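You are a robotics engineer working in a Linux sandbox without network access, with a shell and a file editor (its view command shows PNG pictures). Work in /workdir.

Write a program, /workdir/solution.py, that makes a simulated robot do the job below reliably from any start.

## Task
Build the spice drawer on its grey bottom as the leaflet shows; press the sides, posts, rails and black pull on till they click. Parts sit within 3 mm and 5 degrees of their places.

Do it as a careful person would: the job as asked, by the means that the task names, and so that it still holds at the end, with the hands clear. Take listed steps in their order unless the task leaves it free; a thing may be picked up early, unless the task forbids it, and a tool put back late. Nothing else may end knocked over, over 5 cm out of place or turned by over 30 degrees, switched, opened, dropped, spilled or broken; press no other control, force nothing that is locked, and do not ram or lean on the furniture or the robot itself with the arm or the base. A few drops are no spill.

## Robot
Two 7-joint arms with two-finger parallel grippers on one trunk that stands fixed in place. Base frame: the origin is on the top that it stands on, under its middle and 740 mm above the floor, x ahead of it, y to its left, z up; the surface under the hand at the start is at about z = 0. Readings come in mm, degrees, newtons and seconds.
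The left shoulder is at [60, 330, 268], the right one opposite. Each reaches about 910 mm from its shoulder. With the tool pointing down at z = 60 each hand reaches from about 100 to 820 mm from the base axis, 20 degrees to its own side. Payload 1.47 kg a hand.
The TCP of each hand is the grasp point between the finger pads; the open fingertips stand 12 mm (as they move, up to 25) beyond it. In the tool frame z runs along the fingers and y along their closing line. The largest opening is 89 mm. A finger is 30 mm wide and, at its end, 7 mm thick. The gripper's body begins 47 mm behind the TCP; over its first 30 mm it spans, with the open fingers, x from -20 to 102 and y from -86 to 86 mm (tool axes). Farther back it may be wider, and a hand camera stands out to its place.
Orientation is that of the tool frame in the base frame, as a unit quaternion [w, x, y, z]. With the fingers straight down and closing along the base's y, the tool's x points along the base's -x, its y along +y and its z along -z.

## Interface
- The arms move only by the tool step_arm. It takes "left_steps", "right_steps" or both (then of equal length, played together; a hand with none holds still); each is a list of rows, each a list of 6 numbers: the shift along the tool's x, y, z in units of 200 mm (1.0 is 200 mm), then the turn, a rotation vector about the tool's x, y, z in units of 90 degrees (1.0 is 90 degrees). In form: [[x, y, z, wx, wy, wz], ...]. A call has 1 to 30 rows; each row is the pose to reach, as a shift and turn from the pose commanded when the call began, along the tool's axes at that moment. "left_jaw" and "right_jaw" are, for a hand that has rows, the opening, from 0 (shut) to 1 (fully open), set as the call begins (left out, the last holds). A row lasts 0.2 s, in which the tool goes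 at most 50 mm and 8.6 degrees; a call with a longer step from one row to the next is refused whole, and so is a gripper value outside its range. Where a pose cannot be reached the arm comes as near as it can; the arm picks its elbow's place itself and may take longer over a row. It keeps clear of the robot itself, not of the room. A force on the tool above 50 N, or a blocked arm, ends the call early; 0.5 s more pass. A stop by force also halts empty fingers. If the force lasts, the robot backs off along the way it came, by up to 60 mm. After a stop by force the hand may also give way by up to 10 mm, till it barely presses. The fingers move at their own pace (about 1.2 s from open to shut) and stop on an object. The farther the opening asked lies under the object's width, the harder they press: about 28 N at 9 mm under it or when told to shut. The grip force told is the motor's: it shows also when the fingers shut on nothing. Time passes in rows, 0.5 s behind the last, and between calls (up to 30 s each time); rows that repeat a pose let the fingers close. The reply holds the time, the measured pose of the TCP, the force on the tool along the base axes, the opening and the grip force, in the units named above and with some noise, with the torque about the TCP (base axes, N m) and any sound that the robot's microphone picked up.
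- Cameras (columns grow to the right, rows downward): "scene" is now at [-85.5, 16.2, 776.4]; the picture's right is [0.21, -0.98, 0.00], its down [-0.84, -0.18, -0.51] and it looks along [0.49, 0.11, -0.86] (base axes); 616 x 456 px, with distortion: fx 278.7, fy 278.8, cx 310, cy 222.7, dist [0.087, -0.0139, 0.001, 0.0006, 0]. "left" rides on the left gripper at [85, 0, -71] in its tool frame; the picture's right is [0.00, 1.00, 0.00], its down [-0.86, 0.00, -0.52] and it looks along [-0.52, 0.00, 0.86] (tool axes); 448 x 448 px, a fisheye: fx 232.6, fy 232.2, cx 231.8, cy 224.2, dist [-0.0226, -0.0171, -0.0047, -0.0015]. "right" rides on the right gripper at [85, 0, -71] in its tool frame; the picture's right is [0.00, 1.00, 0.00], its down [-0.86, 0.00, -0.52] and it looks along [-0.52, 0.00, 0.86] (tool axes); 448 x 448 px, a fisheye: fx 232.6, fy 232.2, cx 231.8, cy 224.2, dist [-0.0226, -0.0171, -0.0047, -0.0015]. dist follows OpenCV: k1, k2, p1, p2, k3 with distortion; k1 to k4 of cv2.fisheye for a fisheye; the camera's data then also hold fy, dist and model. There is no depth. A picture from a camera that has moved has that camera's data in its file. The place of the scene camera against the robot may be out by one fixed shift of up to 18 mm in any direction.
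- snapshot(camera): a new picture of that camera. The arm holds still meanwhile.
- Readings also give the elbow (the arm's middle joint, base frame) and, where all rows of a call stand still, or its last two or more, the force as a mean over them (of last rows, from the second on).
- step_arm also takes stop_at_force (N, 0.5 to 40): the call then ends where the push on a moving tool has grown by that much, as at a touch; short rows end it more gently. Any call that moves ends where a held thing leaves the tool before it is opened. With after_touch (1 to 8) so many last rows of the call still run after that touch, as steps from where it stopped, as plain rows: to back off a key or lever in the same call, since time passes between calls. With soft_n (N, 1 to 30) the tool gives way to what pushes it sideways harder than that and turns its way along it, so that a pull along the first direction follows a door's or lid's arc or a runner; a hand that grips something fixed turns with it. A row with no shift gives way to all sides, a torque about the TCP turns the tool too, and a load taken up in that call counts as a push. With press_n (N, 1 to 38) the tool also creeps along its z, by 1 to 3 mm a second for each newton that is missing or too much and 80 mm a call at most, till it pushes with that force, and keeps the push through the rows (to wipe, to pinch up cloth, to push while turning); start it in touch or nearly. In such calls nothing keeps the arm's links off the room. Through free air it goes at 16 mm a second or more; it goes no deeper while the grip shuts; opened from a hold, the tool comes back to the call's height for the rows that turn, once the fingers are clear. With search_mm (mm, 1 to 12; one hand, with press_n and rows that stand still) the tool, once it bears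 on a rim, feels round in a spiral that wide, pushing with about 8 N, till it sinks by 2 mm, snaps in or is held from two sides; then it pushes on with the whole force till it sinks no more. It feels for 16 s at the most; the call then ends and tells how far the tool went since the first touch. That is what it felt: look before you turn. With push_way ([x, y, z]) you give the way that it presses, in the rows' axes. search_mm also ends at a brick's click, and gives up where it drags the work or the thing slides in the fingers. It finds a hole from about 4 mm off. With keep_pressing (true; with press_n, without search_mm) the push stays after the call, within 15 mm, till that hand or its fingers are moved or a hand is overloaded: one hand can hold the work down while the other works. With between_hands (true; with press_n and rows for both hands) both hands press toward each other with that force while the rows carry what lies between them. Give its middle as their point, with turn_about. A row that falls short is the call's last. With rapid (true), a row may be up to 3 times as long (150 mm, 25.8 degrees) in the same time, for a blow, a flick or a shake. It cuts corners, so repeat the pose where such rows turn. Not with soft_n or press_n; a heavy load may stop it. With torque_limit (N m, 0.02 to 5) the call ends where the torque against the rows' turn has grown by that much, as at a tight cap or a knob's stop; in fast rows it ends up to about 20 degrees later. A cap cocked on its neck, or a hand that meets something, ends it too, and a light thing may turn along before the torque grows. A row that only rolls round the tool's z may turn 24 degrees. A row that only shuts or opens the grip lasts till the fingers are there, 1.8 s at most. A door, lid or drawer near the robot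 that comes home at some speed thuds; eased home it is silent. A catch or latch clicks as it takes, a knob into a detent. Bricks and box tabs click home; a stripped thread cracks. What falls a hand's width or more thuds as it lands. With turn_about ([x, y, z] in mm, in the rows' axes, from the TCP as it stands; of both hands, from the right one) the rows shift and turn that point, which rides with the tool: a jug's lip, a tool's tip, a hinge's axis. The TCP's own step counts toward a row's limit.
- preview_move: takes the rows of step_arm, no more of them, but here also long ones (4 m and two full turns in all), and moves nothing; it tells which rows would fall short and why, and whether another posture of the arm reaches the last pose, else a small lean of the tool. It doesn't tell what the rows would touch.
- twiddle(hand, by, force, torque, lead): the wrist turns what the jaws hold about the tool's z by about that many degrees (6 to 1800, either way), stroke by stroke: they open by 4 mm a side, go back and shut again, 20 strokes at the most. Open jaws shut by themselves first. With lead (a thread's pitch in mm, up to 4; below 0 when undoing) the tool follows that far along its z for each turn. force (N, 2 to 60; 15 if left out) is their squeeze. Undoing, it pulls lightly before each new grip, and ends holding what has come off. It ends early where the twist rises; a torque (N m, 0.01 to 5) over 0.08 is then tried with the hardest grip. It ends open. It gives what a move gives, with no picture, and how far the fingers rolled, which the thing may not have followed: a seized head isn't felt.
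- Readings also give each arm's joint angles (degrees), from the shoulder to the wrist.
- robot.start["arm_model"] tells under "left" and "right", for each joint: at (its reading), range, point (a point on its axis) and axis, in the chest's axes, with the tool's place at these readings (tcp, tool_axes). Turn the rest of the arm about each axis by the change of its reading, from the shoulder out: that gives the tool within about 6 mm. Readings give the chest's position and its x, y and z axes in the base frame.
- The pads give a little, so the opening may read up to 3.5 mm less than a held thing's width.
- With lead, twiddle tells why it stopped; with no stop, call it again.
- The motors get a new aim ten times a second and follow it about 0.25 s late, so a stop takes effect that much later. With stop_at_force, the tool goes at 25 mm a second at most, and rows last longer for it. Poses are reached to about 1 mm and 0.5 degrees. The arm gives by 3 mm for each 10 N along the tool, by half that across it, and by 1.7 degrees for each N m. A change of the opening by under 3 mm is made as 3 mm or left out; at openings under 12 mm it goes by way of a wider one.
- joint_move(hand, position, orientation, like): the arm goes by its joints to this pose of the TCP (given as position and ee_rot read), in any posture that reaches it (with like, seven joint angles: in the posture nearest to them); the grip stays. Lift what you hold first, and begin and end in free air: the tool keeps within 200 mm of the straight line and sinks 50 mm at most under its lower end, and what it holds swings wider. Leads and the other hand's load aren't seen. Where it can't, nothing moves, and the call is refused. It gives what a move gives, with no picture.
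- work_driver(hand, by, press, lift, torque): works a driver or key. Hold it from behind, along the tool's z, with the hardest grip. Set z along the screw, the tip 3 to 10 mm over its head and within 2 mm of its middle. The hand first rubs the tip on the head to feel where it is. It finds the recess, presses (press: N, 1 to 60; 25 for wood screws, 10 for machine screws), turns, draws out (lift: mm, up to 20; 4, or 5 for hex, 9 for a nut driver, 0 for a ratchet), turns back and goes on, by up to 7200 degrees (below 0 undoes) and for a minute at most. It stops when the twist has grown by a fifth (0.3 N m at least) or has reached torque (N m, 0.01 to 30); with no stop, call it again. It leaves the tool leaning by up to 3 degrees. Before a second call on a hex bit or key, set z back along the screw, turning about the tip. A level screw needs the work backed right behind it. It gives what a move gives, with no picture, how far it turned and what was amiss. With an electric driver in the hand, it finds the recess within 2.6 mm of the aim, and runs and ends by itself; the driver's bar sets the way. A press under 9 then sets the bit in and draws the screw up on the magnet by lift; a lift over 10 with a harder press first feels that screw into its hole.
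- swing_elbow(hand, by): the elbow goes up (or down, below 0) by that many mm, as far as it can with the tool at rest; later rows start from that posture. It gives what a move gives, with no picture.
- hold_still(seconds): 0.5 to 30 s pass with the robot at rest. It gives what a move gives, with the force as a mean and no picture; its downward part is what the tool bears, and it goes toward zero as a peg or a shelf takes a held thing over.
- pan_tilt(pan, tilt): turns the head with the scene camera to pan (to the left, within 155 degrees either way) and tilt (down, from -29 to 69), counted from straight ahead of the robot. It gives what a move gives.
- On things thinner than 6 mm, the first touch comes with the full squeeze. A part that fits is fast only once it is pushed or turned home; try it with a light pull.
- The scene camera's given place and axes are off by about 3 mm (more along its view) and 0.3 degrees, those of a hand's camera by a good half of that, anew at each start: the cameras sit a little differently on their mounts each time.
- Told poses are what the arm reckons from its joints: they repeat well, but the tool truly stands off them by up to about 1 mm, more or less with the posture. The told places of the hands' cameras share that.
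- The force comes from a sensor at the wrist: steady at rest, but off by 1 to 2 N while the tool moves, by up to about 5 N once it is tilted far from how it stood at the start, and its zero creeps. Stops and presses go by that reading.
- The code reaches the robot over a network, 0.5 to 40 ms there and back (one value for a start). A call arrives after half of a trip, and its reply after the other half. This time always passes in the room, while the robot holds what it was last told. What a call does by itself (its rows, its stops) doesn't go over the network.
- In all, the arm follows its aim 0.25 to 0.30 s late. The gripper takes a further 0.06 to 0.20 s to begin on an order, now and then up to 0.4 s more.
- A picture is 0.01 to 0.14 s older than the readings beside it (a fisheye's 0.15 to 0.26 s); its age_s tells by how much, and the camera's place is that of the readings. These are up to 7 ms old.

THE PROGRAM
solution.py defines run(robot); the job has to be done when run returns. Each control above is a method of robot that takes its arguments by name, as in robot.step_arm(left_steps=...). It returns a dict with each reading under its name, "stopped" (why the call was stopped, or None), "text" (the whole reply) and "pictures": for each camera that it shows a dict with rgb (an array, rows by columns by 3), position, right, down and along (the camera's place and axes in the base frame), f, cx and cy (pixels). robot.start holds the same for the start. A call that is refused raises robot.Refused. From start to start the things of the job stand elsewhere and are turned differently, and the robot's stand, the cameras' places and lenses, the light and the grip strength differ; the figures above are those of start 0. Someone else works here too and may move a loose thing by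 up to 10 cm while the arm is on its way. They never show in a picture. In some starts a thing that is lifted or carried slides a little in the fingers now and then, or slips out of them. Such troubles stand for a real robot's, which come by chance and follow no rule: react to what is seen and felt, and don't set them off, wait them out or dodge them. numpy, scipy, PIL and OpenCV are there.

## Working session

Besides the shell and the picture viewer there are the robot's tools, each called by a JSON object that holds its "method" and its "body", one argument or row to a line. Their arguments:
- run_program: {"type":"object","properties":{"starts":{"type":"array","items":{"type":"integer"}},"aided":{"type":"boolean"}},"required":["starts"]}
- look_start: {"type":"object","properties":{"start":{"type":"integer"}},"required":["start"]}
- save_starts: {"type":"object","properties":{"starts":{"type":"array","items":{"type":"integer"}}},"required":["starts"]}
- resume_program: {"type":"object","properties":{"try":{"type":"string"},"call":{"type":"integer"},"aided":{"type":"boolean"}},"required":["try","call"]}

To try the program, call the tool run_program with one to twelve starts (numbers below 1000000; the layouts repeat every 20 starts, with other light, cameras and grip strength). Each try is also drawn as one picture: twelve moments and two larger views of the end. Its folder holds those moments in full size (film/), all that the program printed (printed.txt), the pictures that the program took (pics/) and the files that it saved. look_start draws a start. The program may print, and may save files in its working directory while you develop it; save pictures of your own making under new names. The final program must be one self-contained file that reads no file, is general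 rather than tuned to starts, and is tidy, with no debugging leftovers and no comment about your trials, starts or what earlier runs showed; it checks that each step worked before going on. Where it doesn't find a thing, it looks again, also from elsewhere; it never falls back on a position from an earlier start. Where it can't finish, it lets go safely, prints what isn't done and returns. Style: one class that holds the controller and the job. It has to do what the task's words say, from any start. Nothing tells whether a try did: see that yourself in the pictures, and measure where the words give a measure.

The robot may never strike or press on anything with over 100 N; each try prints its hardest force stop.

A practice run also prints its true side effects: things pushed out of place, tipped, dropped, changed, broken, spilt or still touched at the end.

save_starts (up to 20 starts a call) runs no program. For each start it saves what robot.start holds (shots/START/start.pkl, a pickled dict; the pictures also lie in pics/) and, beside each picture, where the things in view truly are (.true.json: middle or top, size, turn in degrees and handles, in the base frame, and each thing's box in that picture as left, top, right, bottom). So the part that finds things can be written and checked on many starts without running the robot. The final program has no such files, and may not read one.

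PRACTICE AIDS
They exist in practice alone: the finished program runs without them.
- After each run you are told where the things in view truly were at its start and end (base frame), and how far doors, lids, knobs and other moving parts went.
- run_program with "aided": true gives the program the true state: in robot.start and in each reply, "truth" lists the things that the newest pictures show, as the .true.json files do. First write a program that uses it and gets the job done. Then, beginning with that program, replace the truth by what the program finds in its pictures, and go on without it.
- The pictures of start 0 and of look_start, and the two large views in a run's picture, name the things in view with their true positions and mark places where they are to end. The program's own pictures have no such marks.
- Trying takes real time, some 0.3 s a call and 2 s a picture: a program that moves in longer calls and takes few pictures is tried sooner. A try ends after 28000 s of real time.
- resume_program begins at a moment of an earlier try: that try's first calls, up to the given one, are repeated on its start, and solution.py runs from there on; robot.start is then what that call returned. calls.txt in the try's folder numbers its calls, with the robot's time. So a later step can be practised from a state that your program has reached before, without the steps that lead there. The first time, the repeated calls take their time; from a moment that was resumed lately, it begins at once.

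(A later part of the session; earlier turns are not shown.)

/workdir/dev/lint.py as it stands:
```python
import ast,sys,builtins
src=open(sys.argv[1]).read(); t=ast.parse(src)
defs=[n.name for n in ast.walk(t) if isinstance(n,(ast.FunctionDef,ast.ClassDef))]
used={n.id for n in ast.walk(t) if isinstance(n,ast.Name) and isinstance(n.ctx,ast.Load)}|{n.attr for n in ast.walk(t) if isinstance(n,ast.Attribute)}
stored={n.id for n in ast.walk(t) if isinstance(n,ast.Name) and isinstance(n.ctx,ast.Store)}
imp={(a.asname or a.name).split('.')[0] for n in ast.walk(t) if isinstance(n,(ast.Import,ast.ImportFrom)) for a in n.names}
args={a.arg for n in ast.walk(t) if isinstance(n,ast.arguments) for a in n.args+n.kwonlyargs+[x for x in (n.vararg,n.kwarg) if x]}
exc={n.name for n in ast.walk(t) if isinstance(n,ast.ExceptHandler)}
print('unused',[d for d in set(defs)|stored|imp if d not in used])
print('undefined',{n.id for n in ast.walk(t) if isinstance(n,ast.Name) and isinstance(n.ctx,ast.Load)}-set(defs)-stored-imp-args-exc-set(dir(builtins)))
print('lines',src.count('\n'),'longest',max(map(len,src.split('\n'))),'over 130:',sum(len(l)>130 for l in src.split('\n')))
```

```bash
cd /workdir && cp dev/sol.py dev/sol_v11.py && wc -l dev/sol.py && python dev/lint.py dev/sol.py; ls dev; sed -n 1,330p dev/sol.py
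```

```text
1479 dev/sol.py
unused ['__init__', '_']
undefined set()
lines 1479 longest 130 over 130: 0
aided.py
aided2.py
aided3.py
b1.py
b2.py
ba.py
base.py
bench.py
c1.py
c2.py
cal0.npy
calls.py
cam.py
cases.py
data.py
drops.py
dump.py
e1.py
e2.py
e3.py
e4.py
e5.py
e6.py
ed1.py
ed2.py
ed3.py
ed4.py
ed5.py
ed6.py
ed7.py
ed8.py
ex.sh
found_c.pkl
found_c0.pkl
found_h.pkl
found_h0.pkl
g1.py
g2.py
h1.py
h2.py
hunts.py
hv.py
hx.py
k1.py
kin.py
lg.sh
lint.py
log.sh
mock.py
ov.sh
ovl.py
p1.py
p2.py
pics.py
pk.sh
po.py
pr.py
r2.py
r3.py
rec.py
rect.py
replay.py
rl.sh
s1.py
s2.py
s3.py
s4.py
s5.py
s6.py
scene.py
search.py
show.py
sl.py
sol.py
sol_v1.py
sol_v10.py
sol_v11.py
sol_v2.py
sol_v3.py
sol_v4.py
sol_v5.py
sol_v6.py
sol_v7.py
sol_v8.py
sol_v9.py
state.pkl
state.py
sv.py
t1.py
t2.py
t3.py
t4.py
t5.py
t6.py
t7.py
t8.py
tr.py
views.py
vis.py
x1.py
x10.py
x11.py
x2.py
x3.py
x4.py
x5.py
x6.py
x7.py
x8.py
x9.py
"""Builds the spice drawer from its kit, in the leaflet's order.

Parts are found by fitting their outlines to the hand cameras' pictures, and go in by feel.
Lengths are in mm, angles in degrees, forces in N. A part's frame sits in the middle of its top
face with x along it; the drawer's frame is that of its bottom, x to the back and y to the left.
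"""
import contextlib
import itertools
import math
import re
from collections import namedtuple
from types import SimpleNamespace as Record

import cv2
import numpy as np
from numpy.linalg import inv, norm
from scipy.optimize import least_squares
from scipy.spatial.transform import Rotation


def pose(x=0.0, y=0.0, z=0.0, roll=0.0, pitch=0.0, yaw=0.0):
    T = np.eye(4)
    T[:3, :3] = Rotation.from_euler('xyz', [roll, pitch, yaw], degrees=True).as_matrix()
    T[:3, 3] = x, y, z
    return T


def figures(T):
    """The six numbers that pose() takes."""
    return np.r_[T[:3, 3], Rotation.from_matrix(T[:3, :3]).as_euler('xyz', degrees=True)]


def poses(shifts, spins):
    """A stack of poses, from rows of x, y, z and of roll, pitch, yaw."""
    T = np.tile(np.eye(4), (len(spins), 1, 1))
    T[:, :3, :3], T[:, :3, 3] = Rotation.from_euler('xyz', spins, degrees=True).as_matrix(), shifts
    return T


def moved(T, points):
    return points @ np.swapaxes(T[..., :3, :3], -1, -2) + (T[:, None, :3, 3] if T.ndim == 3 else T[:3, 3])


def raised(T, by):
    return pose(z=by) @ T


def at_height(T, z):
    return raised(T, z - T[2, 3])


def turned(T, yaw):
    """T turned about the vertical through its own origin."""
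    return pose(*T[:3, 3], yaw=yaw) @ pose(*-T[:3, 3]) @ T


def levelled(T):
    return pose(*figures(T) * [1, 1, 1, 0, 0, 1])


def line(A, B, step=49.0):
    """Poses from A to B, at most a step apart and turning no faster than a row may."""
    length, spin = norm(B[:3, 3] - A[:3, 3]), Rotation.from_matrix(A[:3, :3].T @ B[:3, :3]).as_rotvec()
    turn = 23 if length + norm(spin[:2]) < 1e-4 else 8.5
    count = max(1, math.ceil(max(length / step, np.degrees(norm(spin)) / turn)))
    path = []
    for share in np.arange(1, count + 1) / count:
        T = A + (B - A) * share
        T[:3, :3] = A[:3, :3] @ Rotation.from_rotvec(spin * share).as_matrix()
        path.append(T)
    return path


def stroke(a, b):
    """An edge, cut into short strokes of seven points each."""
    a, b = np.array(a, float), np.array(b, float)
    length = norm(b - a)
    trim = (b - a) * min(1 / length, 0.25)
    return np.linspace(a + trim, b - trim, 7 * math.ceil(length / 10)).reshape(-1, 7, 3)


def uprights(spans, ys, z0, z1):
    return [stroke((x, y, z0), (x, y, z1)) for span in spans for x in span for y in ys]


def board(x0, x1, y0, y1, z=0.0, grooves=(), depth=0.0):
    """The edges of a board's top face, with grooves (from, to) in its y0 face."""
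    cuts = [c for a, b in grooves for c in ((a, y0, z), (a, y0 + depth, z), (b, y0 + depth, z), (b, y0, z))]
    corners = [(x0, y0, z)] + cuts + [(x1, y0, z), (x1, y1, z), (x0, y1, z)]
    return [stroke(a, b) for a, b in zip(corners, corners[1:] + corners[:1])]


def block(x0, x1, y0, y1, z0, z1):
    return board(x0, x1, y0, y1, z0) + board(x0, x1, y0, y1, z1) + uprights([(x0, x1)], (y0, y1), z0, z1)


def ring(x, y, z, radius):
    angle = np.linspace(0, 2 * np.pi, 56, endpoint=False).reshape(8, 7)
    return [np.stack([x + radius * np.cos(angle), y + radius * np.sin(angle), z + 0 * angle], -1)]


def shape(top, *boxes, marks=(), rods=(), bulk=None, mirror=1, grey=True):
    """What a part looks like. Its boxes (x0, x1, y0, y1, z0, z1) hide what lies behind them.

    Upright, it is found by the edges of its top. Lying anyhow, it is found by the edges of its bulk, by the marks
    that tell its faces apart and by the flanks of its rods (x, z0, z1, radius, weight). Lines of negative weight
    must not show: they run on beyond its ends. Its core is the middle of its bulk, with x along it.
    """
    flip = np.array([1, mirror, 1])
    bulk = np.reshape(bulk or boxes[0], (3, 2))
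    slim = np.ptp(bulk, axis=1).argmax() == 2
    lines = [(edge, 0, 2) for edge in marks]
    if not slim:
        lines += [(edge, 0, 1) for edge in block(*bulk.ravel())]
        lines += [(stroke((x * 1.04, y, z), (x + np.sign(x) * 22, y, z)), 0, -2) for x, y, z in itertools.product(*bulk)]
    lines += [(stroke((x, 0, z0), (x, 0, z1)), side * radius, weight) for x, z0, z1, radius, weight in rods for side in (1, -1)]
    pieces = [(piece * flip, radius, weight) for edge, radius, weight in lines for piece in edge]
    strokes, radii, weights = map(np.array, zip(*pieces))
    ways, core = strokes[:, -1] - strokes[:, 0], pose(*bulk.mean(1), pitch=90 * slim)
    half = np.abs(np.ptp(bulk, axis=1) / 2 @ core[:3, :3])
    hull = list(itertools.product(np.linspace(-1, 1, 1 + int(half[0] / 6) * 2), (-0.8, 0.8), (-0.9, 0.9)))
    return Record(strokes=np.concatenate(top) * flip, boxes=np.sort(np.reshape(boxes, (-1, 3, 2)) * flip[:, None]),
                  points=strokes[:, 3], ways=ways / norm(ways, axis=1, keepdims=True), radii=radii, weights=weights,
                  core=core, half=half, hull=moved(core, hull * half), grey=grey)


SLOTS = [(x - 3.3, x + 3.3) for x in (-58.5, 0, 58.5)]
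NOTCHES = [(x - 3.4, x + 3.4) for x in (-56, 0, 56)]
GROOVES = [(-121.2, -112.8), (111.7, 124.3)]
POST_HOLES = ring(-85, 0, 0, 2.6) + ring(85, 0, 0, 2.6)
INNER_BOARD = (-120.5, 120.5, -26.7, -19.1, -95, -39)

BOTTOM = shape(board(-130, 130, -131, 131) + [r for x in (-90, 60) for y in (-124, 124) for r in ring(x, y, 0, 3.2)],
               (-130, 130, -131, 131, -16, 0))
LEFT_SIDE, RIGHT_SIDE = (
    shape(board(-130, 130, -7, 7, 0, GROOVES, 4) + POST_HOLES, (-130, 130, -7, 7, -56, 0), mirror=mirror,
          marks=POST_HOLES + uprights(GROOVES, [-7], -56, 0), rods=[(x, -57, -65, 2.7, 4) for x in (-90, 60)])
    for mirror in (1, -1))
BACK = shape(board(-120.5, 120.5, -6, 6, 0, SLOTS, 3) + uprights(SLOTS, [-6], 0, -40), (-120.5, 120.5, -6, 6, -56, 0),
             marks=uprights(SLOTS, [-6], -56, 0))
FRONT = shape(board(-145, -60.5, -9, 9) + board(60.5, 145, -9, 9) + [stroke((-60, y, -2.5), (60, y, -2.5)) for y in (-9, 9)]
              + board(*INNER_BOARD[:4], -39, SLOTS, 3) + uprights(SLOTS, [-26.7], -39, -79),
              (-145, 145, -9, 9, -103, -2.5), (-145, -60.5, -9, 9, -3, 0), (60.5, 145, -9, 9, -3, 0), INNER_BOARD,
              marks=block(*INNER_BOARD) + uprights(SLOTS, [-26.7], -95, -39), bulk=(-145, 145, -9, 9, -103, 0), grey=False)
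OAK = shape([edge for a, b in np.reshape([-115, *np.ravel(NOTCHES), 115], (4, 2)) for edge in board(a, b, -3, 3)],
            (-115, 115, -3, 3, -45, 0), marks=uprights(NOTCHES, (-3, 3), -22.5, 0), grey=False)
WALNUT = shape(board(-116.5, 116.5, -3, 3), (-116.5, 116.5, -3, 3, -45, 0),
               marks=uprights(SLOTS, (-3, 3), -45, -22.5), grey=False)
POST = shape(ring(0, 0, 0, 2.25) + ring(0, 0, -7, 5) + uprights([[0]], (-5, 5), -8, -32), (-3.5, 3.5, -3.5, 3.5, -32, -7),
             rods=[(0, z, z - 6, 4.4, 1 if -40 < z < 0 else -2) for z in (14, 8, -8, -14, -20, -26, -42, -48)]
             + [(0, z, z - 7, 2.2, 1) for z in (0, -33)], bulk=(-5, 5, -5, 5, -40, 0))
RAIL = shape(board(-105, 105, -6, 6), (-105, 105, -6, 6, -13, 0), marks=ring(-85, 0, -13, 2.6) + ring(85, 0, -13, 2.6))
PULL = shape(board(-60, 60, -19, 19), (-60, 60, -19, 19, -14.5, 0),
             marks=[stroke((-60, y, -14.5), (60, y, -14.5)) for y in (-4.7, -2.2)])

# The table and the kit's board with its racks, the leaflet's stand, and spare places for parts, in the drawer's frame.
KIT = np.reshape([(-999, 999, -999, 999, -99, -31), (-183, 147, -479, 479, -31, -16), (-130, 130, -131, 131, -16, 0)]
                 + [(x - 19, x + 19, y - 19, y + 19, -16, -10) for x in (-122, 122) for y in (-122, 122)]
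                 + [(-131, 96, y - 10, y + 10, -16, -4) for y in (-190, 190)] + [(-141, -38, -405, -388, -16, -4)]
                 + [(x - 8, x + 8, y0, y1, -16, -4) for x in (-112, 76) for y0, y1 in ((213, 327), (-372, -213), (404, 457))]
                 + [(x - 8.5, x + 8.5, y - 8.5, y + 8.5, -16, -4) for x, y in ((32, -405), (87, -405), (72, 365), (117, 365))]
                 + [(x - 9, x + 9, y - 6, y + 6, -16, -4) for x in (-153, 17) for y in (363, -452)], (-1, 3, 2))
LEAFLET = np.array([[(157, 450), (-320, 320), (-31, 10)]])
SPARE_HOLE = pose(42, -190, 28)
RAIL_REST = {'left': pose(-18, 252, 9), 'right': pose(-18, -252, 9)}

# The feet of the arms and of the head, in the base frame.
TRUNK = np.array([[(-20, 130), (y - 70, y + 70), (0, 200)] for y in (-330, 0, 330)])

# Points on the outside of a finger, from the middle of its pad's end, and of the gripper's body and camera.
FINGER = np.array([(x, y, z) for x in range(-15, 16, 5)
                   for y, z in [(0, 0), (3.5, 0), (7, 0), (10, -6), (12.5, -12)] + list(np.linspace((12.5, -42), (48, -62), 8))])
BODY = np.array([(x, y, -47) for x in range(-24, 103, 6) for y in (-42, -21, 0, 21, 42)])

BOTTOM_TOP = 31.0
DOWN = pose(roll=180)
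SIGN = {'left': 1, 'right': -1}
OTHER = {'left': 'right', 'right': 'left'}
SHOULDER = {hand: np.array([60, 330 * sign]) for hand, sign in SIGN.items()}
FULL_OPENING = 89.0
FINGERTIPS = 24.5
PAD_MIDDLE = 12.0
WRIST = 247.0
TRAVEL_HEIGHT = 185.0
STATION_POSTURE = [17, -10, 0, 149, 103, 79, 40]
USUAL_MISS = np.array([0.6, 0.6, 0.6, 0.3, 0.3, 0.3])
ENDS = np.array([-1, 1])
ZIGZAG = [(0, y) for y in (0.8, 1.6, 0.4, -0.6, -1.4, -2.2, -1, 0, 1, 2, 2.8, 1.6, 0.4, -0.8, -2, -3, -1.5, 0, 1.5)]
LENGTHWISE = [(x, 0) for x in (0.6, -0.6, 1.2, -1.2, 0.3, -0.3, 1.8, -1.8, 0.9, -0.9, 2.4, -2.4)]
RINGS = [(0, 0)] + [(r * math.cos(a), r * math.sin(a)) for r, n in ((1.4, 6), (2.7, 10)) for a in np.arange(n) * 2 * np.pi / n]

INSIDE = np.c_[np.linspace(-0.7, 0.7, 9), np.resize([0.4, 0, -0.4], 9), np.repeat([0.4, -0.4, 0], 3)]
CHANCE = 0.3
RANDOM = np.random.default_rng(0)
SLANTS = np.array([(0, 0), (-0.2, 0), (0.2, 0), (-0.1, -0.08), (0.1, 0.08)])

Gate = namedtuple('Gate', 'height edge half rubs short', defaults=[0, 0, RINGS, 0])


def leaflet():
    """The parts in the order in which they go in.

    rack and seat are a part's places in the kit and in the drawer, both in the drawer's frame; grasp is
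    the TCP's x and z on it; guides are the parts that it goes into; clicks are the x at which it is pressed on.
    At a gate it has to find its way into something: it is then height over its seat, and its leading edge,
    at z = edge, reaches half to either side. rubs are the offsets at which the way in is felt for, and short
    is how far one end can keep off its wall.
    """
    parts = []

    def add(name, form, hand, rack, seat, width, grasp, gates, guides, clicks=()):
        parts.append(Record(name=name, shape=form, hand=hand, rack=pose(*rack), seat=seat, width=width, grasp=grasp,
                            gates=gates, guides=guides, clicks=clicks, home=None, place=None, done=False))

    for hand, form in (('left', LEFT_SIDE), ('right', RIGHT_SIDE)):
        add(f'{hand} side', form, hand, (-18, 190 * SIGN[hand], 52), pose(0, 124 * SIGN[hand], 56), 14, (0, 0),
            [Gate(9.5)], ['bottom'], [0, 130, -45, 45])
    add('back', BACK, 'right', (-18, -352, 40), pose(118, 0, 56, yaw=-90), 12, (0, -10),
        [Gate(56, -56, 120, ZIGZAG, 1.1)], ['side'])
    add('front', FRONT, 'left', (-18, 438, 91), pose(-139.9, 0, 95, yaw=90), 18, (0, -10),
        [Gate(56, -95, 120, ZIGZAG, 1.1)], ['side'])
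    for n in range(3):
        add(f'oak divider {n + 1}', OAK, 'left', (-18, 232 + 40 * n, 29), pose(-0.4, 58.5 * (n - 1), 45), 6, (0, -8),
            [Gate(56, -45, 114, ZIGZAG, 0.9)], ['back', 'front'])
    walls_and_notches = [Gate(56, -45, 116, [(0, 0)] * 16, 3), Gate(45, -45, 58.5, LENGTHWISE), Gate(22.5, -22.5, 58.5, ZIGZAG)]
    for n in range(3):
        add(f'walnut divider {n + 1}', WALNUT, 'right', (-18, -232 - 40 * n, 29), pose(55.6 - 56 * n, 0, 45, yaw=-90),
            6, (29, -8), walls_and_notches, ['oak', 'side'])
    for n, (hand, x, y) in enumerate((('right', 32, -405), ('right', 87, -405), ('left', 72, 365), ('left', 117, 365))):
        add(f'post {n + 1}', POST, hand, (x, y, 28), pose(170 * (n % 2) - 85, 124 * SIGN[hand], 88), 10, (0, 0),
            [Gate(8)], [f'{hand} side'], [0])
    for hand, y in (('left', 363), ('right', -452)):
        add(f'{hand} rail', RAIL, hand, (-68, y, 9), pose(0, 124 * SIGN[hand], 94), 12, (0, 4),
            [Gate(7)], [f'{hand} side'], [0])
    add('pull', PULL, 'right', (-88, -403, 8.3), pose(-146.9, 0, 95, yaw=-90), 38, (10, 4),
        [Gate(14.5, rubs=RINGS[:1] + LENGTHWISE[:4] + RINGS[1:])], ['front'], [0])
    return parts


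def project(view, points, eye=None):
    eye = view.eye if eye is None else eye
    q = (points - eye[:3, 3]) @ eye[:3, :3]
    radius = np.hypot(q[..., 0], q[..., 1]) + 1e-9
    angle = np.arctan2(radius, q[..., 2])
    bent = angle * np.polyval(view.lens, np.minimum(angle, 1.2) ** 2)
    return q[..., :2] * (bent / radius)[..., None] * view.focal + view.centre


def cast(starts, ways, solids, margin=0.0):
    """How far along its way each ray first meets one of the solids (pose, boxes), these shrunk by the margin."""
    reach = np.inf
    for T, boxes in solids:
        start, way = (np.moveaxis(np.float32(v), -1, 0).copy() for v in (moved(inv(T), starts), ways @ T[:3, :3] + 1e-9))
        for box in np.float32(boxes + (margin, -margin)):
            a, b = (np.array([(box[k, end] - start[k]) / way[k] for k in range(3)]) for end in (0, 1))
            enter, leave = np.minimum(a, b).max(0), np.maximum(a, b).min(0)
            reach = np.where((enter < leave) & (leave > 0), np.minimum(reach, enter), reach)
    return reach


def in_sight(view, points, solids):
    """Which points lie in the picture with neither the gripper nor one of the solids before them."""
    uv = project(view, points)
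    size = view.image.shape[0]
    free = (norm(uv - view.centre, axis=-1) < 0.482 * size) & (uv[..., 1] < 0.78 * size) & (uv[..., 0] < size - 5)
    return free & (cast(points, view.eye[:3, 3] - points, solids + [view.fingers], 0.9) >= 1)


def colours(view, uv):
    flat = uv.reshape(-1, uv.shape[-2], 2).astype(np.float32)
    return cv2.remap(view.image, flat, None, cv2.INTER_CUBIC).reshape(*uv.shape[:-1], 3)


def sureness(slope, colour):
    """How surely a change of colour per pixel is an edge, from 0 to 1."""
    return slope ** 2 / (slope ** 2 + (2.5 + 0.025 * colour.mean(-1)) ** 2)


def edges_near(view, strokes, reach):
    """For each stroke: its pixel and normal, and the offsets and weights of the edges along that normal."""
    uv = project(view, strokes)
    along = np.gradient(uv, axis=1)
    normal = along[..., ::-1] * [1, -1] / (norm(along, axis=-1, keepdims=True) + 1e-9)
    steps = np.arange(-2 * reach - 2, 2 * reach + 3) / 2
    profile = colours(view, uv[:, :, None] + normal[:, :, None] * steps[:, None]).mean(1)
    slope = norm(profile[:, 2:] - profile[:, :-2], axis=-1)
    a, b, c = slope[:, :-2], slope[:, 1:-1], slope[:, 2:]
    peak = (b > a) & (b >= c)
    offset = steps[2:-2] + np.where(peak, (c - a) / (4 * (2 * b - a - c) + 1e-9), 0)
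    return uv[:, 3], normal[:, 3], offset, peak * sureness(b, profile[:, 2:-2])


def fit(view, strokes, T, span, slack, solids):
    """The pose near T that lays the strokes on the picture's edges, and the share of them that are there.

    For each of the six figures of a pose, span is how far to search and slack how far it is apt to be off.
    """
    slack = np.array(slack) + 1e-9
    strokes = strokes[in_sight(view, moved(T, strokes[:, ::3]), solids).all(1)]
    if len(strokes) < 5:
        return Record(pose=T, score=0.0)

    def rates(q, normal):
        uv = [project(view, moved(T @ pose(*q + d), strokes[:, 3])) for d in np.eye(7, 6) / 10]
        return 10 * ((uv[:6] - uv[6]) * normal).sum(-1).T

    q = np.zeros(6)
    if any(span):
        J = rates(q, edges_near(view, moved(T, strokes), 1)[1])
        reach = int(min(45, np.abs(J * span).sum(1).max() + 3))
        offset, weight = edges_near(view, moved(T, strokes), reach)[2:]
        bins = np.arange(-2 * reach, 2 * reach + 1) / 2
        counts = np.minimum(np.ceil(np.percentile(np.abs(J), 97, axis=0) * span), 18).astype(int)
        grid = np.array(list(itertools.product(*[np.linspace(-s, s, 2 * n + 1) if n else [0] for s, n in zip(span, counts)])))
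        total = -0.5 * ((grid / slack) ** 2).sum(1)
        for j, o, w in zip(J, offset, weight):
            total += np.interp(grid @ j, bins, (w * np.exp(-(bins[:, None] - o) ** 2 / 1.6)).max(1), 0, 0)
        q = grid[total.argmax()]
    for width in (1.2, 0.8, 0.6, 0.5):
        uv, normal, offset, weight = edges_near(view, moved(T @ pose(*q), strokes), 3)
        best = np.arange(len(uv)), (weight * np.exp(-offset ** 2 / 3)).argmax(1)
        offset, weight = offset[best], weight[best]
        J, step = rates(q, normal) * slack, np.zeros(6)
        for _ in range(4):
            trust = weight / (1 + ((offset - J @ step) / width) ** 2) ** 2 / 0.5 ** 2
            step = np.linalg.solve((J.T * trust) @ J + np.eye(6), (J.T * trust) @ offset - q / slack)
        q = q + step * slack
    hits = weight * np.exp(-(offset - J @ step) ** 2 / 1.5)
    return Record(pose=T @ pose(*q), score=hits.mean(), hits=hits, strokes=strokes, trust=trust, normal=normal,
                  seen=uv + normal * offset[:, None])
```

```bash
cd /workdir && sed -n 330,720p dev/sol.py
```

```text
                  seen=uv + normal * offset[:, None])


def sweep(view, form, T, reach, yaws, cell):
    """Level poses within reach of T at which the picture shows something like the form's top, best first."""
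    strokes = form.strokes[np.abs(form.strokes[..., 2]).max(1) < 3]
    inner = int(reach / cell)
    outer = inner + int(norm(strokes, axis=-1).max() / cell) + 2
    x, y = np.mgrid[-outer:outer + 1, -outer:outer + 1] * cell
    plane = np.stack([x, y, 0 * x], -1) + T[:3, 3]
    flat = cv2.GaussianBlur(colours(view, project(view, plane)), (0, 0), 0.8)
    free = in_sight(view, plane, [])
    dx, dy = np.gradient(flat, axis=(0, 1))
    maps = [free * sureness(0.6 * norm(dx * math.sin(a) - dy * math.cos(a), axis=-1), flat) for a in np.arange(12) * np.pi / 12]
    found = []
    for yaw in yaws:
        turn = turned(T, yaw)[:3, :3]
        total = 0
        for points in strokes @ turn.T:
            way = points[-1] - points[0]
            i, j = np.rint(points[3, :2] / cell).astype(int) + outer - inner
            total = total + maps[round(math.atan2(way[1], way[0]) * 12 / np.pi) % 12][i:i + 2 * inner + 1, j:j + 2 * inner + 1]
        for i, j in np.argwhere((total == cv2.dilate(total, np.ones((5, 5)))) & (total > 0.8 * total.max())):
            found.append((total[i, j], pose((i - inner) * cell, (j - inner) * cell) @ turned(T, yaw)))
    return [T for _, T in sorted(found, key=lambda item: -item[0])[:8]]


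def clutter(view, T):
    """How much of the bottom's face shows edges, if it lies at T."""
    x, y = np.mgrid[-114:115:3, -114:115:3]
    flat = colours(view, project(view, moved(T, np.stack([x, y, 0 * x], -1).reshape(-1, 3)).reshape(*x.shape, 3)))
    return sureness(np.hypot(*norm(np.gradient(flat, axis=(0, 1)), axis=-1)), flat).mean()


def survey(solids, niches, drawer, tried):
    """The relief: the heights of the known things on the table, in cells of 2 mm, with these grown sideways by so much.

    Shrunk, it has the niches cut out of it. It also keeps the spots that were tried in vain.
    """
    x, y = np.mgrid[0:700:2, -700:900:2]
    ground, up = np.stack([x, y, 0 * x], -1), np.array([0, 0, 1])
    heights = np.float32(200 - cast(ground + 200 * up, -up, solids))
    maps = {grown: cv2.dilate(heights, np.ones((grown + 1, grown + 1))) for grown in (0, 2, 4, 40)}
    maps[-2] = cv2.erode(np.minimum(heights, cast(ground, up, niches)), np.ones((3, 3)))
    return Record(maps=maps, middle=drawer[1, 3], tried=np.reshape(tried, (-1, 3)))


def vain_tries(form, relief, T):
    """How many of the spots that were tried in vain lie at the part, if it lies at T."""
    return (np.abs(moved(inv(T @ form.core), relief.tried)) < form.half + 20).all(-1).sum(-1)


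def clearance(relief, points, grown):
    """How high the lowest of the points is over the relief."""
    i, j = np.rint(points[..., 0] / 2).astype(int), np.rint(points[..., 1] / 2 + 350).astype(int)
    return (points[..., 2] - relief.maps[grown][i.clip(0, 349), j.clip(0, 799)]).min(-1)


def mark_edges(view, solids, blind=()):
    """Gives the view the depth of the known solids, the edges that they do not explain, and where it is not grey."""
    eye, size = view.eye[:3, 3], len(view.image)
    flat = (np.mgrid[:size, :size].T - view.centre) / view.focal
    bent, angles = norm(flat, axis=-1) + 1e-9, np.linspace(0, 1.3, 99)
    angle = np.interp(bent, angles * np.polyval(view.lens, angles ** 2), angles)
    rays = np.dstack([flat * (np.sin(angle) / bent)[..., None], np.cos(angle)]) @ view.eye[:3, :3].T
    depth = np.float32(np.minimum(cast(eye, rays, solids), 999))
    free = in_sight(view, eye + 200 * rays, []) & (cast(eye, rays, blind) > depth)
    view.known = cv2.dilate(np.float32(np.abs(cv2.Laplacian(depth, -1)) > 0.002 * depth), np.ones((2, 2)))
    dx, dy = (cv2.Sobel(view.image, -1, a, 1 - a) for a in (1, 0))
    thin = (cv2.Canny(np.int16(dx), np.int16(dy), 14, 14, L2gradient=True) > 0) & free & (view.known == 0)
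    weight = thin * sureness(np.hypot(norm(dx, axis=-1), norm(dy, axis=-1)) / 8, view.image)
    turn = np.arctan2(2 * (dx * dy).sum(-1), (dx * dx - dy * dy).sum(-1))
    view.edges = [np.uint8(255 * weight * np.exp(-5 * (1 + np.cos(turn - k * np.pi / 6)))) for k in range(12)]
    view.depth = depth * free
    view.tinted = np.clip(5 * np.log((view.image[..., :2].max(-1) + 12) / (view.image[..., 2] + 12)) - 0.5, 0, 1)


def pixels(view, points):
    """The rows and columns at which the points appear in a marked view, and which of them nothing known hides."""
    u, v = np.moveaxis(np.rint(project(view, points)).astype(int).clip(0, len(view.depth) - 1), -1, 0)
    return v, u, norm(points - view.eye[:3, 3], axis=-1) < view.depth[v, u] + 4


def lookalikes(form, T):
    """The poses in which the part's bulk fills the same room as at T."""
    flips = [pose(roll=roll, yaw=yaw) for roll in range(0, 360, 90 if form is RAIL else 180) for yaw in (0, 180)]
    return np.array([T @ form.core @ flip @ inv(form.core) for flip in flips])


def blur_edges(view, width):
    """Gives a marked view the worth of an edge at each place and direction, in percent: nil where one shows by chance."""
    def soft(image):
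        return cv2.GaussianBlur(np.float32(image), (0, 0), width)

    chance = CHANCE * (1 - soft(view.known))
    view.worth = np.array([np.int8(np.rint(np.minimum(width * soft(edges), 100) - 100 * chance)) for edges in view.edges])


def evidence(form, views, T, every=1):
    """For each pose: how many more of the part's edge points show than would by chance, and how many are in sight."""
    points, ways, radii, weights = (a[::every] for a in (form.points, form.ways, form.radii, form.weights))
    axis, way = moved(T, points), ways @ np.swapaxes(T[:, :3, :3], 1, 2)
    total = count = 0
    for view in views:
        eye = view.eye[:3, 3]
        aside = np.cross(way, axis - eye)
        P = axis + aside * (radii / norm(aside, axis=-1))[..., None]
        along = project(view, P + way) - project(view, P)
        v, u, seen = pixels(view, P)
        hits = view.worth[np.rint(np.arctan2(along[..., 1], along[..., 0]) * 12 / np.pi).astype(int) % 12, v, u] / 100
        if form is not POST:
            seen &= cast(points, (eye - axis) @ T[:, :3, :3], [(np.eye(4), form.boxes)], 0.5) > 1
        score = (seen * np.where(weights > 0, hits, np.maximum(hits, 0))) @ weights
        count = count + seen @ np.maximum(weights, 0)
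        if form.grey:
            v, u, seen = pixels(view, moved(T @ form.core, INSIDE * form.half))
            score -= 0.8 * np.abs(score) * (seen * view.tinted[v, u]).sum(1) / (seen.sum(1) + 1)
        total = total + score
    return total * every, count * every


def merit(form, views, relief, T, width):
    """The evidence, less for poses that float over the relief, sink into it or were tried in vain."""
    every = min(int(width * 1.4), len(form.points) // 24) | 1
    score = np.concatenate([evidence(form, views, some, every)[0] for some in np.array_split(T, 1 + len(T) // 2000)])
    if relief:
        hull = moved(T, form.hull)
        off = np.maximum(-clearance(relief, hull, -2), clearance(relief, hull, 4))
        score -= 0.1 * np.abs(score) * np.minimum(np.maximum(off - 2 - width, 0) + 0.7 * vain_tries(form, relief, T), 9)
    return score


def shake(form, views, relief, T, stages):
    """Improves the poses by random steps, in stages of (blur, poses kept, rounds); returns them best first, with their merits."""
    scale = np.r_[2.5, 1, 1, 57 / form.half[1:].max(), 57 / form.half[0], 57 / form.half[0]]
    for width, keep, rounds in stages:
        for view in views:
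            blur_edges(view, width)
        score = merit(form, views, relief, T, width)
        best = np.argsort(-score)[:keep]
        T, score = T[best], score[best]
        for _ in range(rounds):
            tries = np.tile(T, (1 + 1500 // len(T), 1, 1))
            steps = RANDOM.normal(size=(len(tries), 6)) * scale * width * RANDOM.uniform(0, 1.6, (len(tries), 1))
            steps *= RANDOM.random(steps.shape) < 0.6
            tries = tries @ form.core @ poses(steps[:, :3], steps[:, 3:]) @ inv(form.core)
            tries, scores = np.r_[T, tries], np.r_[score, merit(form, views, relief, tries, width)]
            best = scores.reshape(-1, len(T)).argmax(0) * len(T) + np.arange(len(T))
            T, score = tries[best], scores[best]
    return T[np.argsort(-score)], np.sort(score)[::-1]


def search_near(form, views, relief, guesses, heading, blurs=(1.5, 1)):
    """The best pose near the guesses or their lookalikes, and the share of the part's edges that show.

    Where the pictures cannot tell, the part is taken to point along the heading.
    """
    T = np.concatenate([lookalikes(form, guess) for guess in guesses])
    T, score = shake(form, views, relief, T, [(width, len(T), 10) for width in blurs])
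    best = T[(score + 0.02 * np.abs(score) * (T[:, :3, 0] @ heading)).argmax()]
    total, count = evidence(form, views, best[None])
    return Record(pose=best, share=total[0] / (count[0] + 10) + CHANCE)


def search_about(form, views, relief, spots):
    """The likeliest poses of a part that rests on the relief somewhere about the spots."""
    count = 40000
    anyhow = RANDOM.uniform(-1, 1, (count, 3)) * (180, min(85, 2700 / form.half[0]), 180)
    square = RANDOM.integers(0, 4, (count, 3)) * (90, 0, 90) + RANDOM.normal(size=(count, 3)) * (0, 0, 15)
    T = poses(RANDOM.choice(spots, count) + RANDOM.normal(size=(count, 3)) * (60, 70, 0),
              np.where(RANDOM.random((count, 3)) < (0.4, 0.3, 0.4), anyhow, square)) @ inv(form.core)
    T[:, 2, 3] -= np.concatenate([clearance(relief, moved(some, form.hull), -2) for some in np.array_split(T, 20)])
    return list(shake(form, views, relief, T, ((6, 2000, 6), (4, 700, 6), (2.5, 150, 8), (1.5, 30, 8)))[0][:4])


def pinched(form, T):
    """The pose nearest to T, in a tool's frame, in which the part lies flat between the pads."""
    core = T @ form.core
    face = core[:3, 1 + np.abs(core[1, 1:3]).argmax()]
    core[:3, :3] = Rotation.from_rotvec(np.cross(face * np.sign(face[1]), (0, 1, 0))).as_matrix() @ core[:3, :3]
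    core[1, 3] = 0
    return core @ inv(form.core)


def fingertips(opening):
    """How far the fingertips stand beyond the TCP."""
    return FINGERTIPS - 12.5 * (opening / FULL_OPENING) ** 2


def cramp(hand, T):
    """By how much tool poses fold the arm too tightly or come too near the other arm."""
    def distance(shoulder, behind):
        return norm((T[..., :3, 3] - behind * T[..., :3, 2])[..., :2] - SHOULDER[shoulder], axis=-1)

    return np.maximum(0, np.maximum(228 - distance(hand, WRIST), 198 - distance(OTHER[hand], 100)))


def awkwardness(hand, T, openings, relief):
    """The cost of tool poses at these openings: for running into things, leaning, cramping the arm and leaving the kit."""
    points = [moved(T, BODY)]
    for opening, side in itertools.product(openings, (1, -1)):
        points.append(moved(T, (FINGER + np.c_[0 * opening, opening / 2, fingertips(opening)][:, None]) * (1, side, 1)))
    points = np.concatenate(points, 1)
    cost = sum(weight * np.clip(-clearance(relief, points, grown), 0, most)
               for grown, weight, most in ((0, 3, 30), (2, 1, 4), (4, 0.5, 4)))
    cost += np.degrees(np.arccos(-T[:, 2, 2].clip(-1, 1))) ** 2 / 250 + 2 * cramp(hand, T)
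    cost += np.maximum(0, np.abs(T[:, 1, 3] - WRIST * T[:, 1, 2] - relief.middle) - 550)
    return cost + 999 * ((openings[0] > FULL_OPENING) | (T[:, 2, 2] > -0.5) | (T[:, 0, 0] < -0.5))


def random_grasp(part, place, relief, missed, endwise):
    """The best of many random grasps across a part that lies at that place; a post can also be taken endwise.

    A good one keeps clear of other things, goes deep, is square to the part, near its middle and upright,
    and is not one that has missed before. A post is handy only if it is held near one end, with the other free.
    """
    form, count = part.shape, 2000
    core, half, rod = form.core, form.half, form is POST
    if form is FRONT and place[2, 1] < -0.6:
        core, half = pose(0, -18, -67), np.array([120, 9, 28])
    if rod:
        place = pose(*figures(place @ core) * [1, 1, 1, 0, 1, 1]) @ DOWN @ inv(core)
        core, half = core @ pose(yaw=90 * endwise), half[[1, 0, 2]] if endwise else half

    def evenly(low, high):
        return RANDOM.uniform(low, high, count)

    def sometimes(limit):
        return evenly(-limit, limit) * (evenly(0, 1) < 0.6)

    face, flip, lean = RANDOM.integers(0, 1 if rod else 4, count), RANDOM.integers(0, 2, count), np.abs(sometimes(22))
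    skew, offset = sometimes(35), evenly(-1, 1) * (14 if endwise else 23) if rod else sometimes(0.4 * half[0])
    handy = (np.abs(offset - 15.5) < 2.5) & (not endwise) | (not rod)
    slant = np.radians(np.abs(skew)) * (endwise or not rod)
    across, along = half[1 + face % 2], half[2 - face % 2]
    near = np.minimum(along, 8)
    width, spare, depth = 2 * (across * np.cos(slant) + near * np.sin(slant)), evenly(4, 22), evenly(3, 22) + 2 * rod
    beyond = depth + across * np.sin(slant) - near * np.cos(slant) - fingertips(2 * across)
    X, Y, Z = np.eye(3)[:, None]
    pivot = core @ poses(0, 90 * face[:, None] * X) @ poses((near - along)[:, None] * Z, 180 * flip[:, None] * Z)
    square = poses(offset[:, None] * X, -lean[:, None] * Y) @ poses(beyond[:, None] * Z, np.zeros((count, 3)))
    T = place @ pivot @ poses(0, skew[:, None] * X) @ square
    before = T @ poses(-(depth + 4)[:, None] * Z, np.zeros((count, 3)))
    cost = np.maximum(awkwardness(part.hand, T, (width + spare, 2 * across + 2), relief),
                      awkwardness(part.hand, before, [width + spare], relief))
    depth -= 4 * rod
    cost += 16 * np.exp(-depth / 5) + 12 * np.exp(-spare / 6) + np.abs(skew) / 5.7 + lean / 8
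    cost += np.abs(offset) * (0.05 + form.half.prod() / 4e5) + (5 + 3 * endwise) * ~handy + flip * (not rod)
    for M in missed:
        cost += 8 * np.exp(-norm(T[:, :3, 3] - M[:3, 3], axis=1) / 15 - norm(T[:, :3, :3] - M[:3, :3], axis=(1, 2)))
    best = cost.argmin()
    return Record(pose=T[best], before=before[best], opening=(width + spare)[best], width=2 * across[best], depth=depth[best],
                  lean=lean[best], slant=slant[best], grip=pivot[best] @ square[best], handy=handy[best], cost=cost[best])


def plan_grasp(part, place, relief, missed=(), rounds=15):
    grasps = [random_grasp(part, place, relief, missed, part.shape is POST and n % 3 == 2) for n in range(rounds)]
    return min(grasps, key=lambda grasp: grasp.cost)


def plan_drag(part, place, relief):
    """The best shift by which to drag a part to where it can be gripped, and the tool's pose with its tips on the part."""
    hull, over = moved(place, part.shape.hull), (place @ part.shape.core)[:3, 3] + (0, 0, 99)
    lowest = clearance(relief, hull, -2) - 3
    shifts = [shift for shift in RANDOM.uniform(-1, 1, (24, 3)) * (20, 40, 0)
              if clearance(relief, hull + np.linspace(0, shift, 9)[:, None], -2).min() > lowest] or [np.zeros(3)]
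    costs = [plan_grasp(part, pose(*shift) @ place, relief, rounds=3).cost + norm(shift) / 10 for shift in shifts]
    shift = shifts[np.argmin(costs)]
    top = over - (0, 0, cast(over[None], np.array([[0, 0, -1]]), [(place, part.shape.boxes)])[0])
    spins, aside = RANDOM.uniform(-1, 1, (4000, 3)) * (40, 20, 115), RANDOM.uniform(-12, 12, (4000, 1))
    T = poses(top, spins) @ DOWN @ poses(aside * (1, 0, 0) - (0, 0, FINGERTIPS), 0 * spins)
    cost = sum(awkwardness(part.hand, pose(*share * shift[:2], -2) @ T, [np.zeros(1)], relief) for share in (0, 1))
    cost += np.abs(aside[:, 0]) / 4
    return Record(pose=T[cost.argmin()], shift=shift, cost=min(costs) + cost.min() / 4)


class DrawerBuilder:
    """Drives the two arms and builds the drawer. A step that cannot be done raises RuntimeError."""

    def __init__(self, robot):
        self.robot = robot
        self.reply = robot.start
        self.aim = {hand: self.tool(hand) for hand in SIGN}
        self.mount = {hand: np.eye(4) for hand in SIGN}
        self.sightings = {hand: [] for hand in SIGN}
        self.parts = leaflet()
        self.kit = {}
        self.drawer = {}
        self.held = None
        self.rest = dict.fromkeys(SIGN, 0)
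        self.heard = []

    # Moving

    def tool(self, hand):
        T = pose(*self.reply[f'{hand}_position'])
        T[:3, :3] = Rotation.from_quat(np.roll(self.reply[f'{hand}_ee_rot'], -1)).as_matrix()
        return T

    def settle(self, hand):
        """With the tool at rest in free air: takes its aim to be where it is, but for half of a small miss."""
        miss = figures(inv(self.aim[hand]) @ self.tool(hand))
        self.aim[hand] = self.aim[hand] @ pose(*miss - miss.clip(-USUAL_MISS, USUAL_MISS) / 2)

    def load(self, hand):
        """Force and torque on the tool, less what they were at rest."""
        force = self.reply.get(f'{hand}_mean force', self.reply[f'{hand}_force'])
        return np.r_[force, self.reply[f'{hand}_torque']] - self.rest[hand]

    def tare(self, hand):
        self.rest[hand] = self.rest[hand] + self.load(hand)

    def take(self, reply):
        self.reply = reply
        self.heard += re.findall('snap|pop', str(reply.get('heard', '')))

    def joints(self):
        """How many joints are closed: they snap as they close and pop as they spring open."""
        return self.heard.count('snap') - self.heard.count('pop')

    def play(self, paths, jaws=None, **options):
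        """Takes each hand along its poses; tells whether the way was gone to its end."""
        length = max(map(len, paths.values()))
        for start in range(0, length, 30):
            call = {f'{hand}_jaw': min(1.0, opening / FULL_OPENING) for hand, opening in (jaws or {}).items()}
            for hand, path in paths.items():
                rows = (path + path[-1:] * length)[start:min(start + 30, length)]
                steps = inv(self.aim[hand]) @ np.array(rows)
                turns = Rotation.from_matrix(steps[:, :3, :3]).as_rotvec(degrees=True)
                call[f'{hand}_steps'] = np.c_[steps[:, :3, 3] / 200, turns / 90].tolist()
                self.aim[hand] = rows[-1]
            self.take(self.robot.step_arm(**call, **options))
            if self.reply['stopped'] or 'out of reach' in self.reply['text']:
                self.aim.update({hand: self.tool(hand) for hand in paths})
                return False
        return True

    def route(self, hand, *goals, step=49.0, hold=0):
        ends = (self.aim[hand],) + goals
        return [T for A, B in zip(ends, goals) for T in line(A, B, step)] + [ends[-1]] * hold

    def go(self, hand, *goals, step=49.0, hold=0, **options):
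        return self.play({hand: self.route(hand, *goals, step=step, hold=hold)}, **options)

    def set_jaw(self, hand, opening):
        self.go(hand, hold=1, jaws={hand: opening})

    def gripping(self, hand):
        return self.reply[f'{hand}_width'] > 2 and self.reply[f'{hand}_finger_force'] > 5

    def unwind(self, hand, T):
        """Brings the arm to T in its plain posture, elbow up."""
        way = T[:2, 3] - SHOULDER[hand]
        azimuth = math.degrees(math.atan2(-SIGN[hand] * way[1], way[0]))
        roll = azimuth + SIGN[hand] * math.degrees(math.atan2(T[1, 0], T[0, 0]))
        self.swing(hand, T, [azimuth, -25, 0, 140, 0, 65, math.remainder(roll, 360)])

    def swing(self, hand, T, posture):
        self.take(self.robot.joint_move(hand=hand, position=T[:3, 3].tolist(), like=posture,
                                        orientation=np.roll(Rotation.from_matrix(T[:3, :3]).as_quat(), 1).tolist()))
        self.aim[hand] = self.tool(hand) if self.reply['stopped'] else T

    def parking(self, hand):
        middle = self.drawer[hand][1, 3] if self.drawer else 0
        return pose(340, SIGN[hand] * max(420, SIGN[hand] * middle + 380), 280) @ DOWN

    def rise(self, hand, height):
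        self.go(hand, at_height(self.aim[hand], max(height, self.aim[hand][2, 3])))

    def way_home(self, hand):
        return self.route(hand, at_height(self.aim[hand], max(TRAVEL_HEIGHT, self.aim[hand][2, 3])), self.parking(hand))

    def park(self, hand):
        """Gets the hand out of the way, by its joints if it cannot get there along a line."""
        if not self.play({hand: self.way_home(hand)}):
            self.unwind(hand, self.parking(hand))

    def straighten(self, hand):
        """Undoes the twist that the upper arm gathers as it works."""
        if abs(self.reply[f'{hand}_joint angles'][2]) > 45:
            self.play({hand: self.way_home(hand)})
            self.unwind(hand, self.parking(hand))

    def travel(self, hand, T, opening=None, height=TRAVEL_HEIGHT):
        """Goes up to height, over and down to T, while the other hand gets out of the way; stops where its load slips out."""
        other, loaded = OTHER[hand], self.gripping(hand)
        if abs(self.aim[other][1, 3] - T[1, 3]) < 250 or self.aim[other][2, 3] < 100:
            self.park(other)
        over = at_height(T, max(height, T[2, 3]))
        paths = {hand: self.route(hand, at_height(self.aim[hand], max(height, self.aim[hand][2, 3])), over, T, hold=2)}
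        if norm(self.aim[other][:3, 3] - self.parking(other)[:3, 3]) > 30:
```

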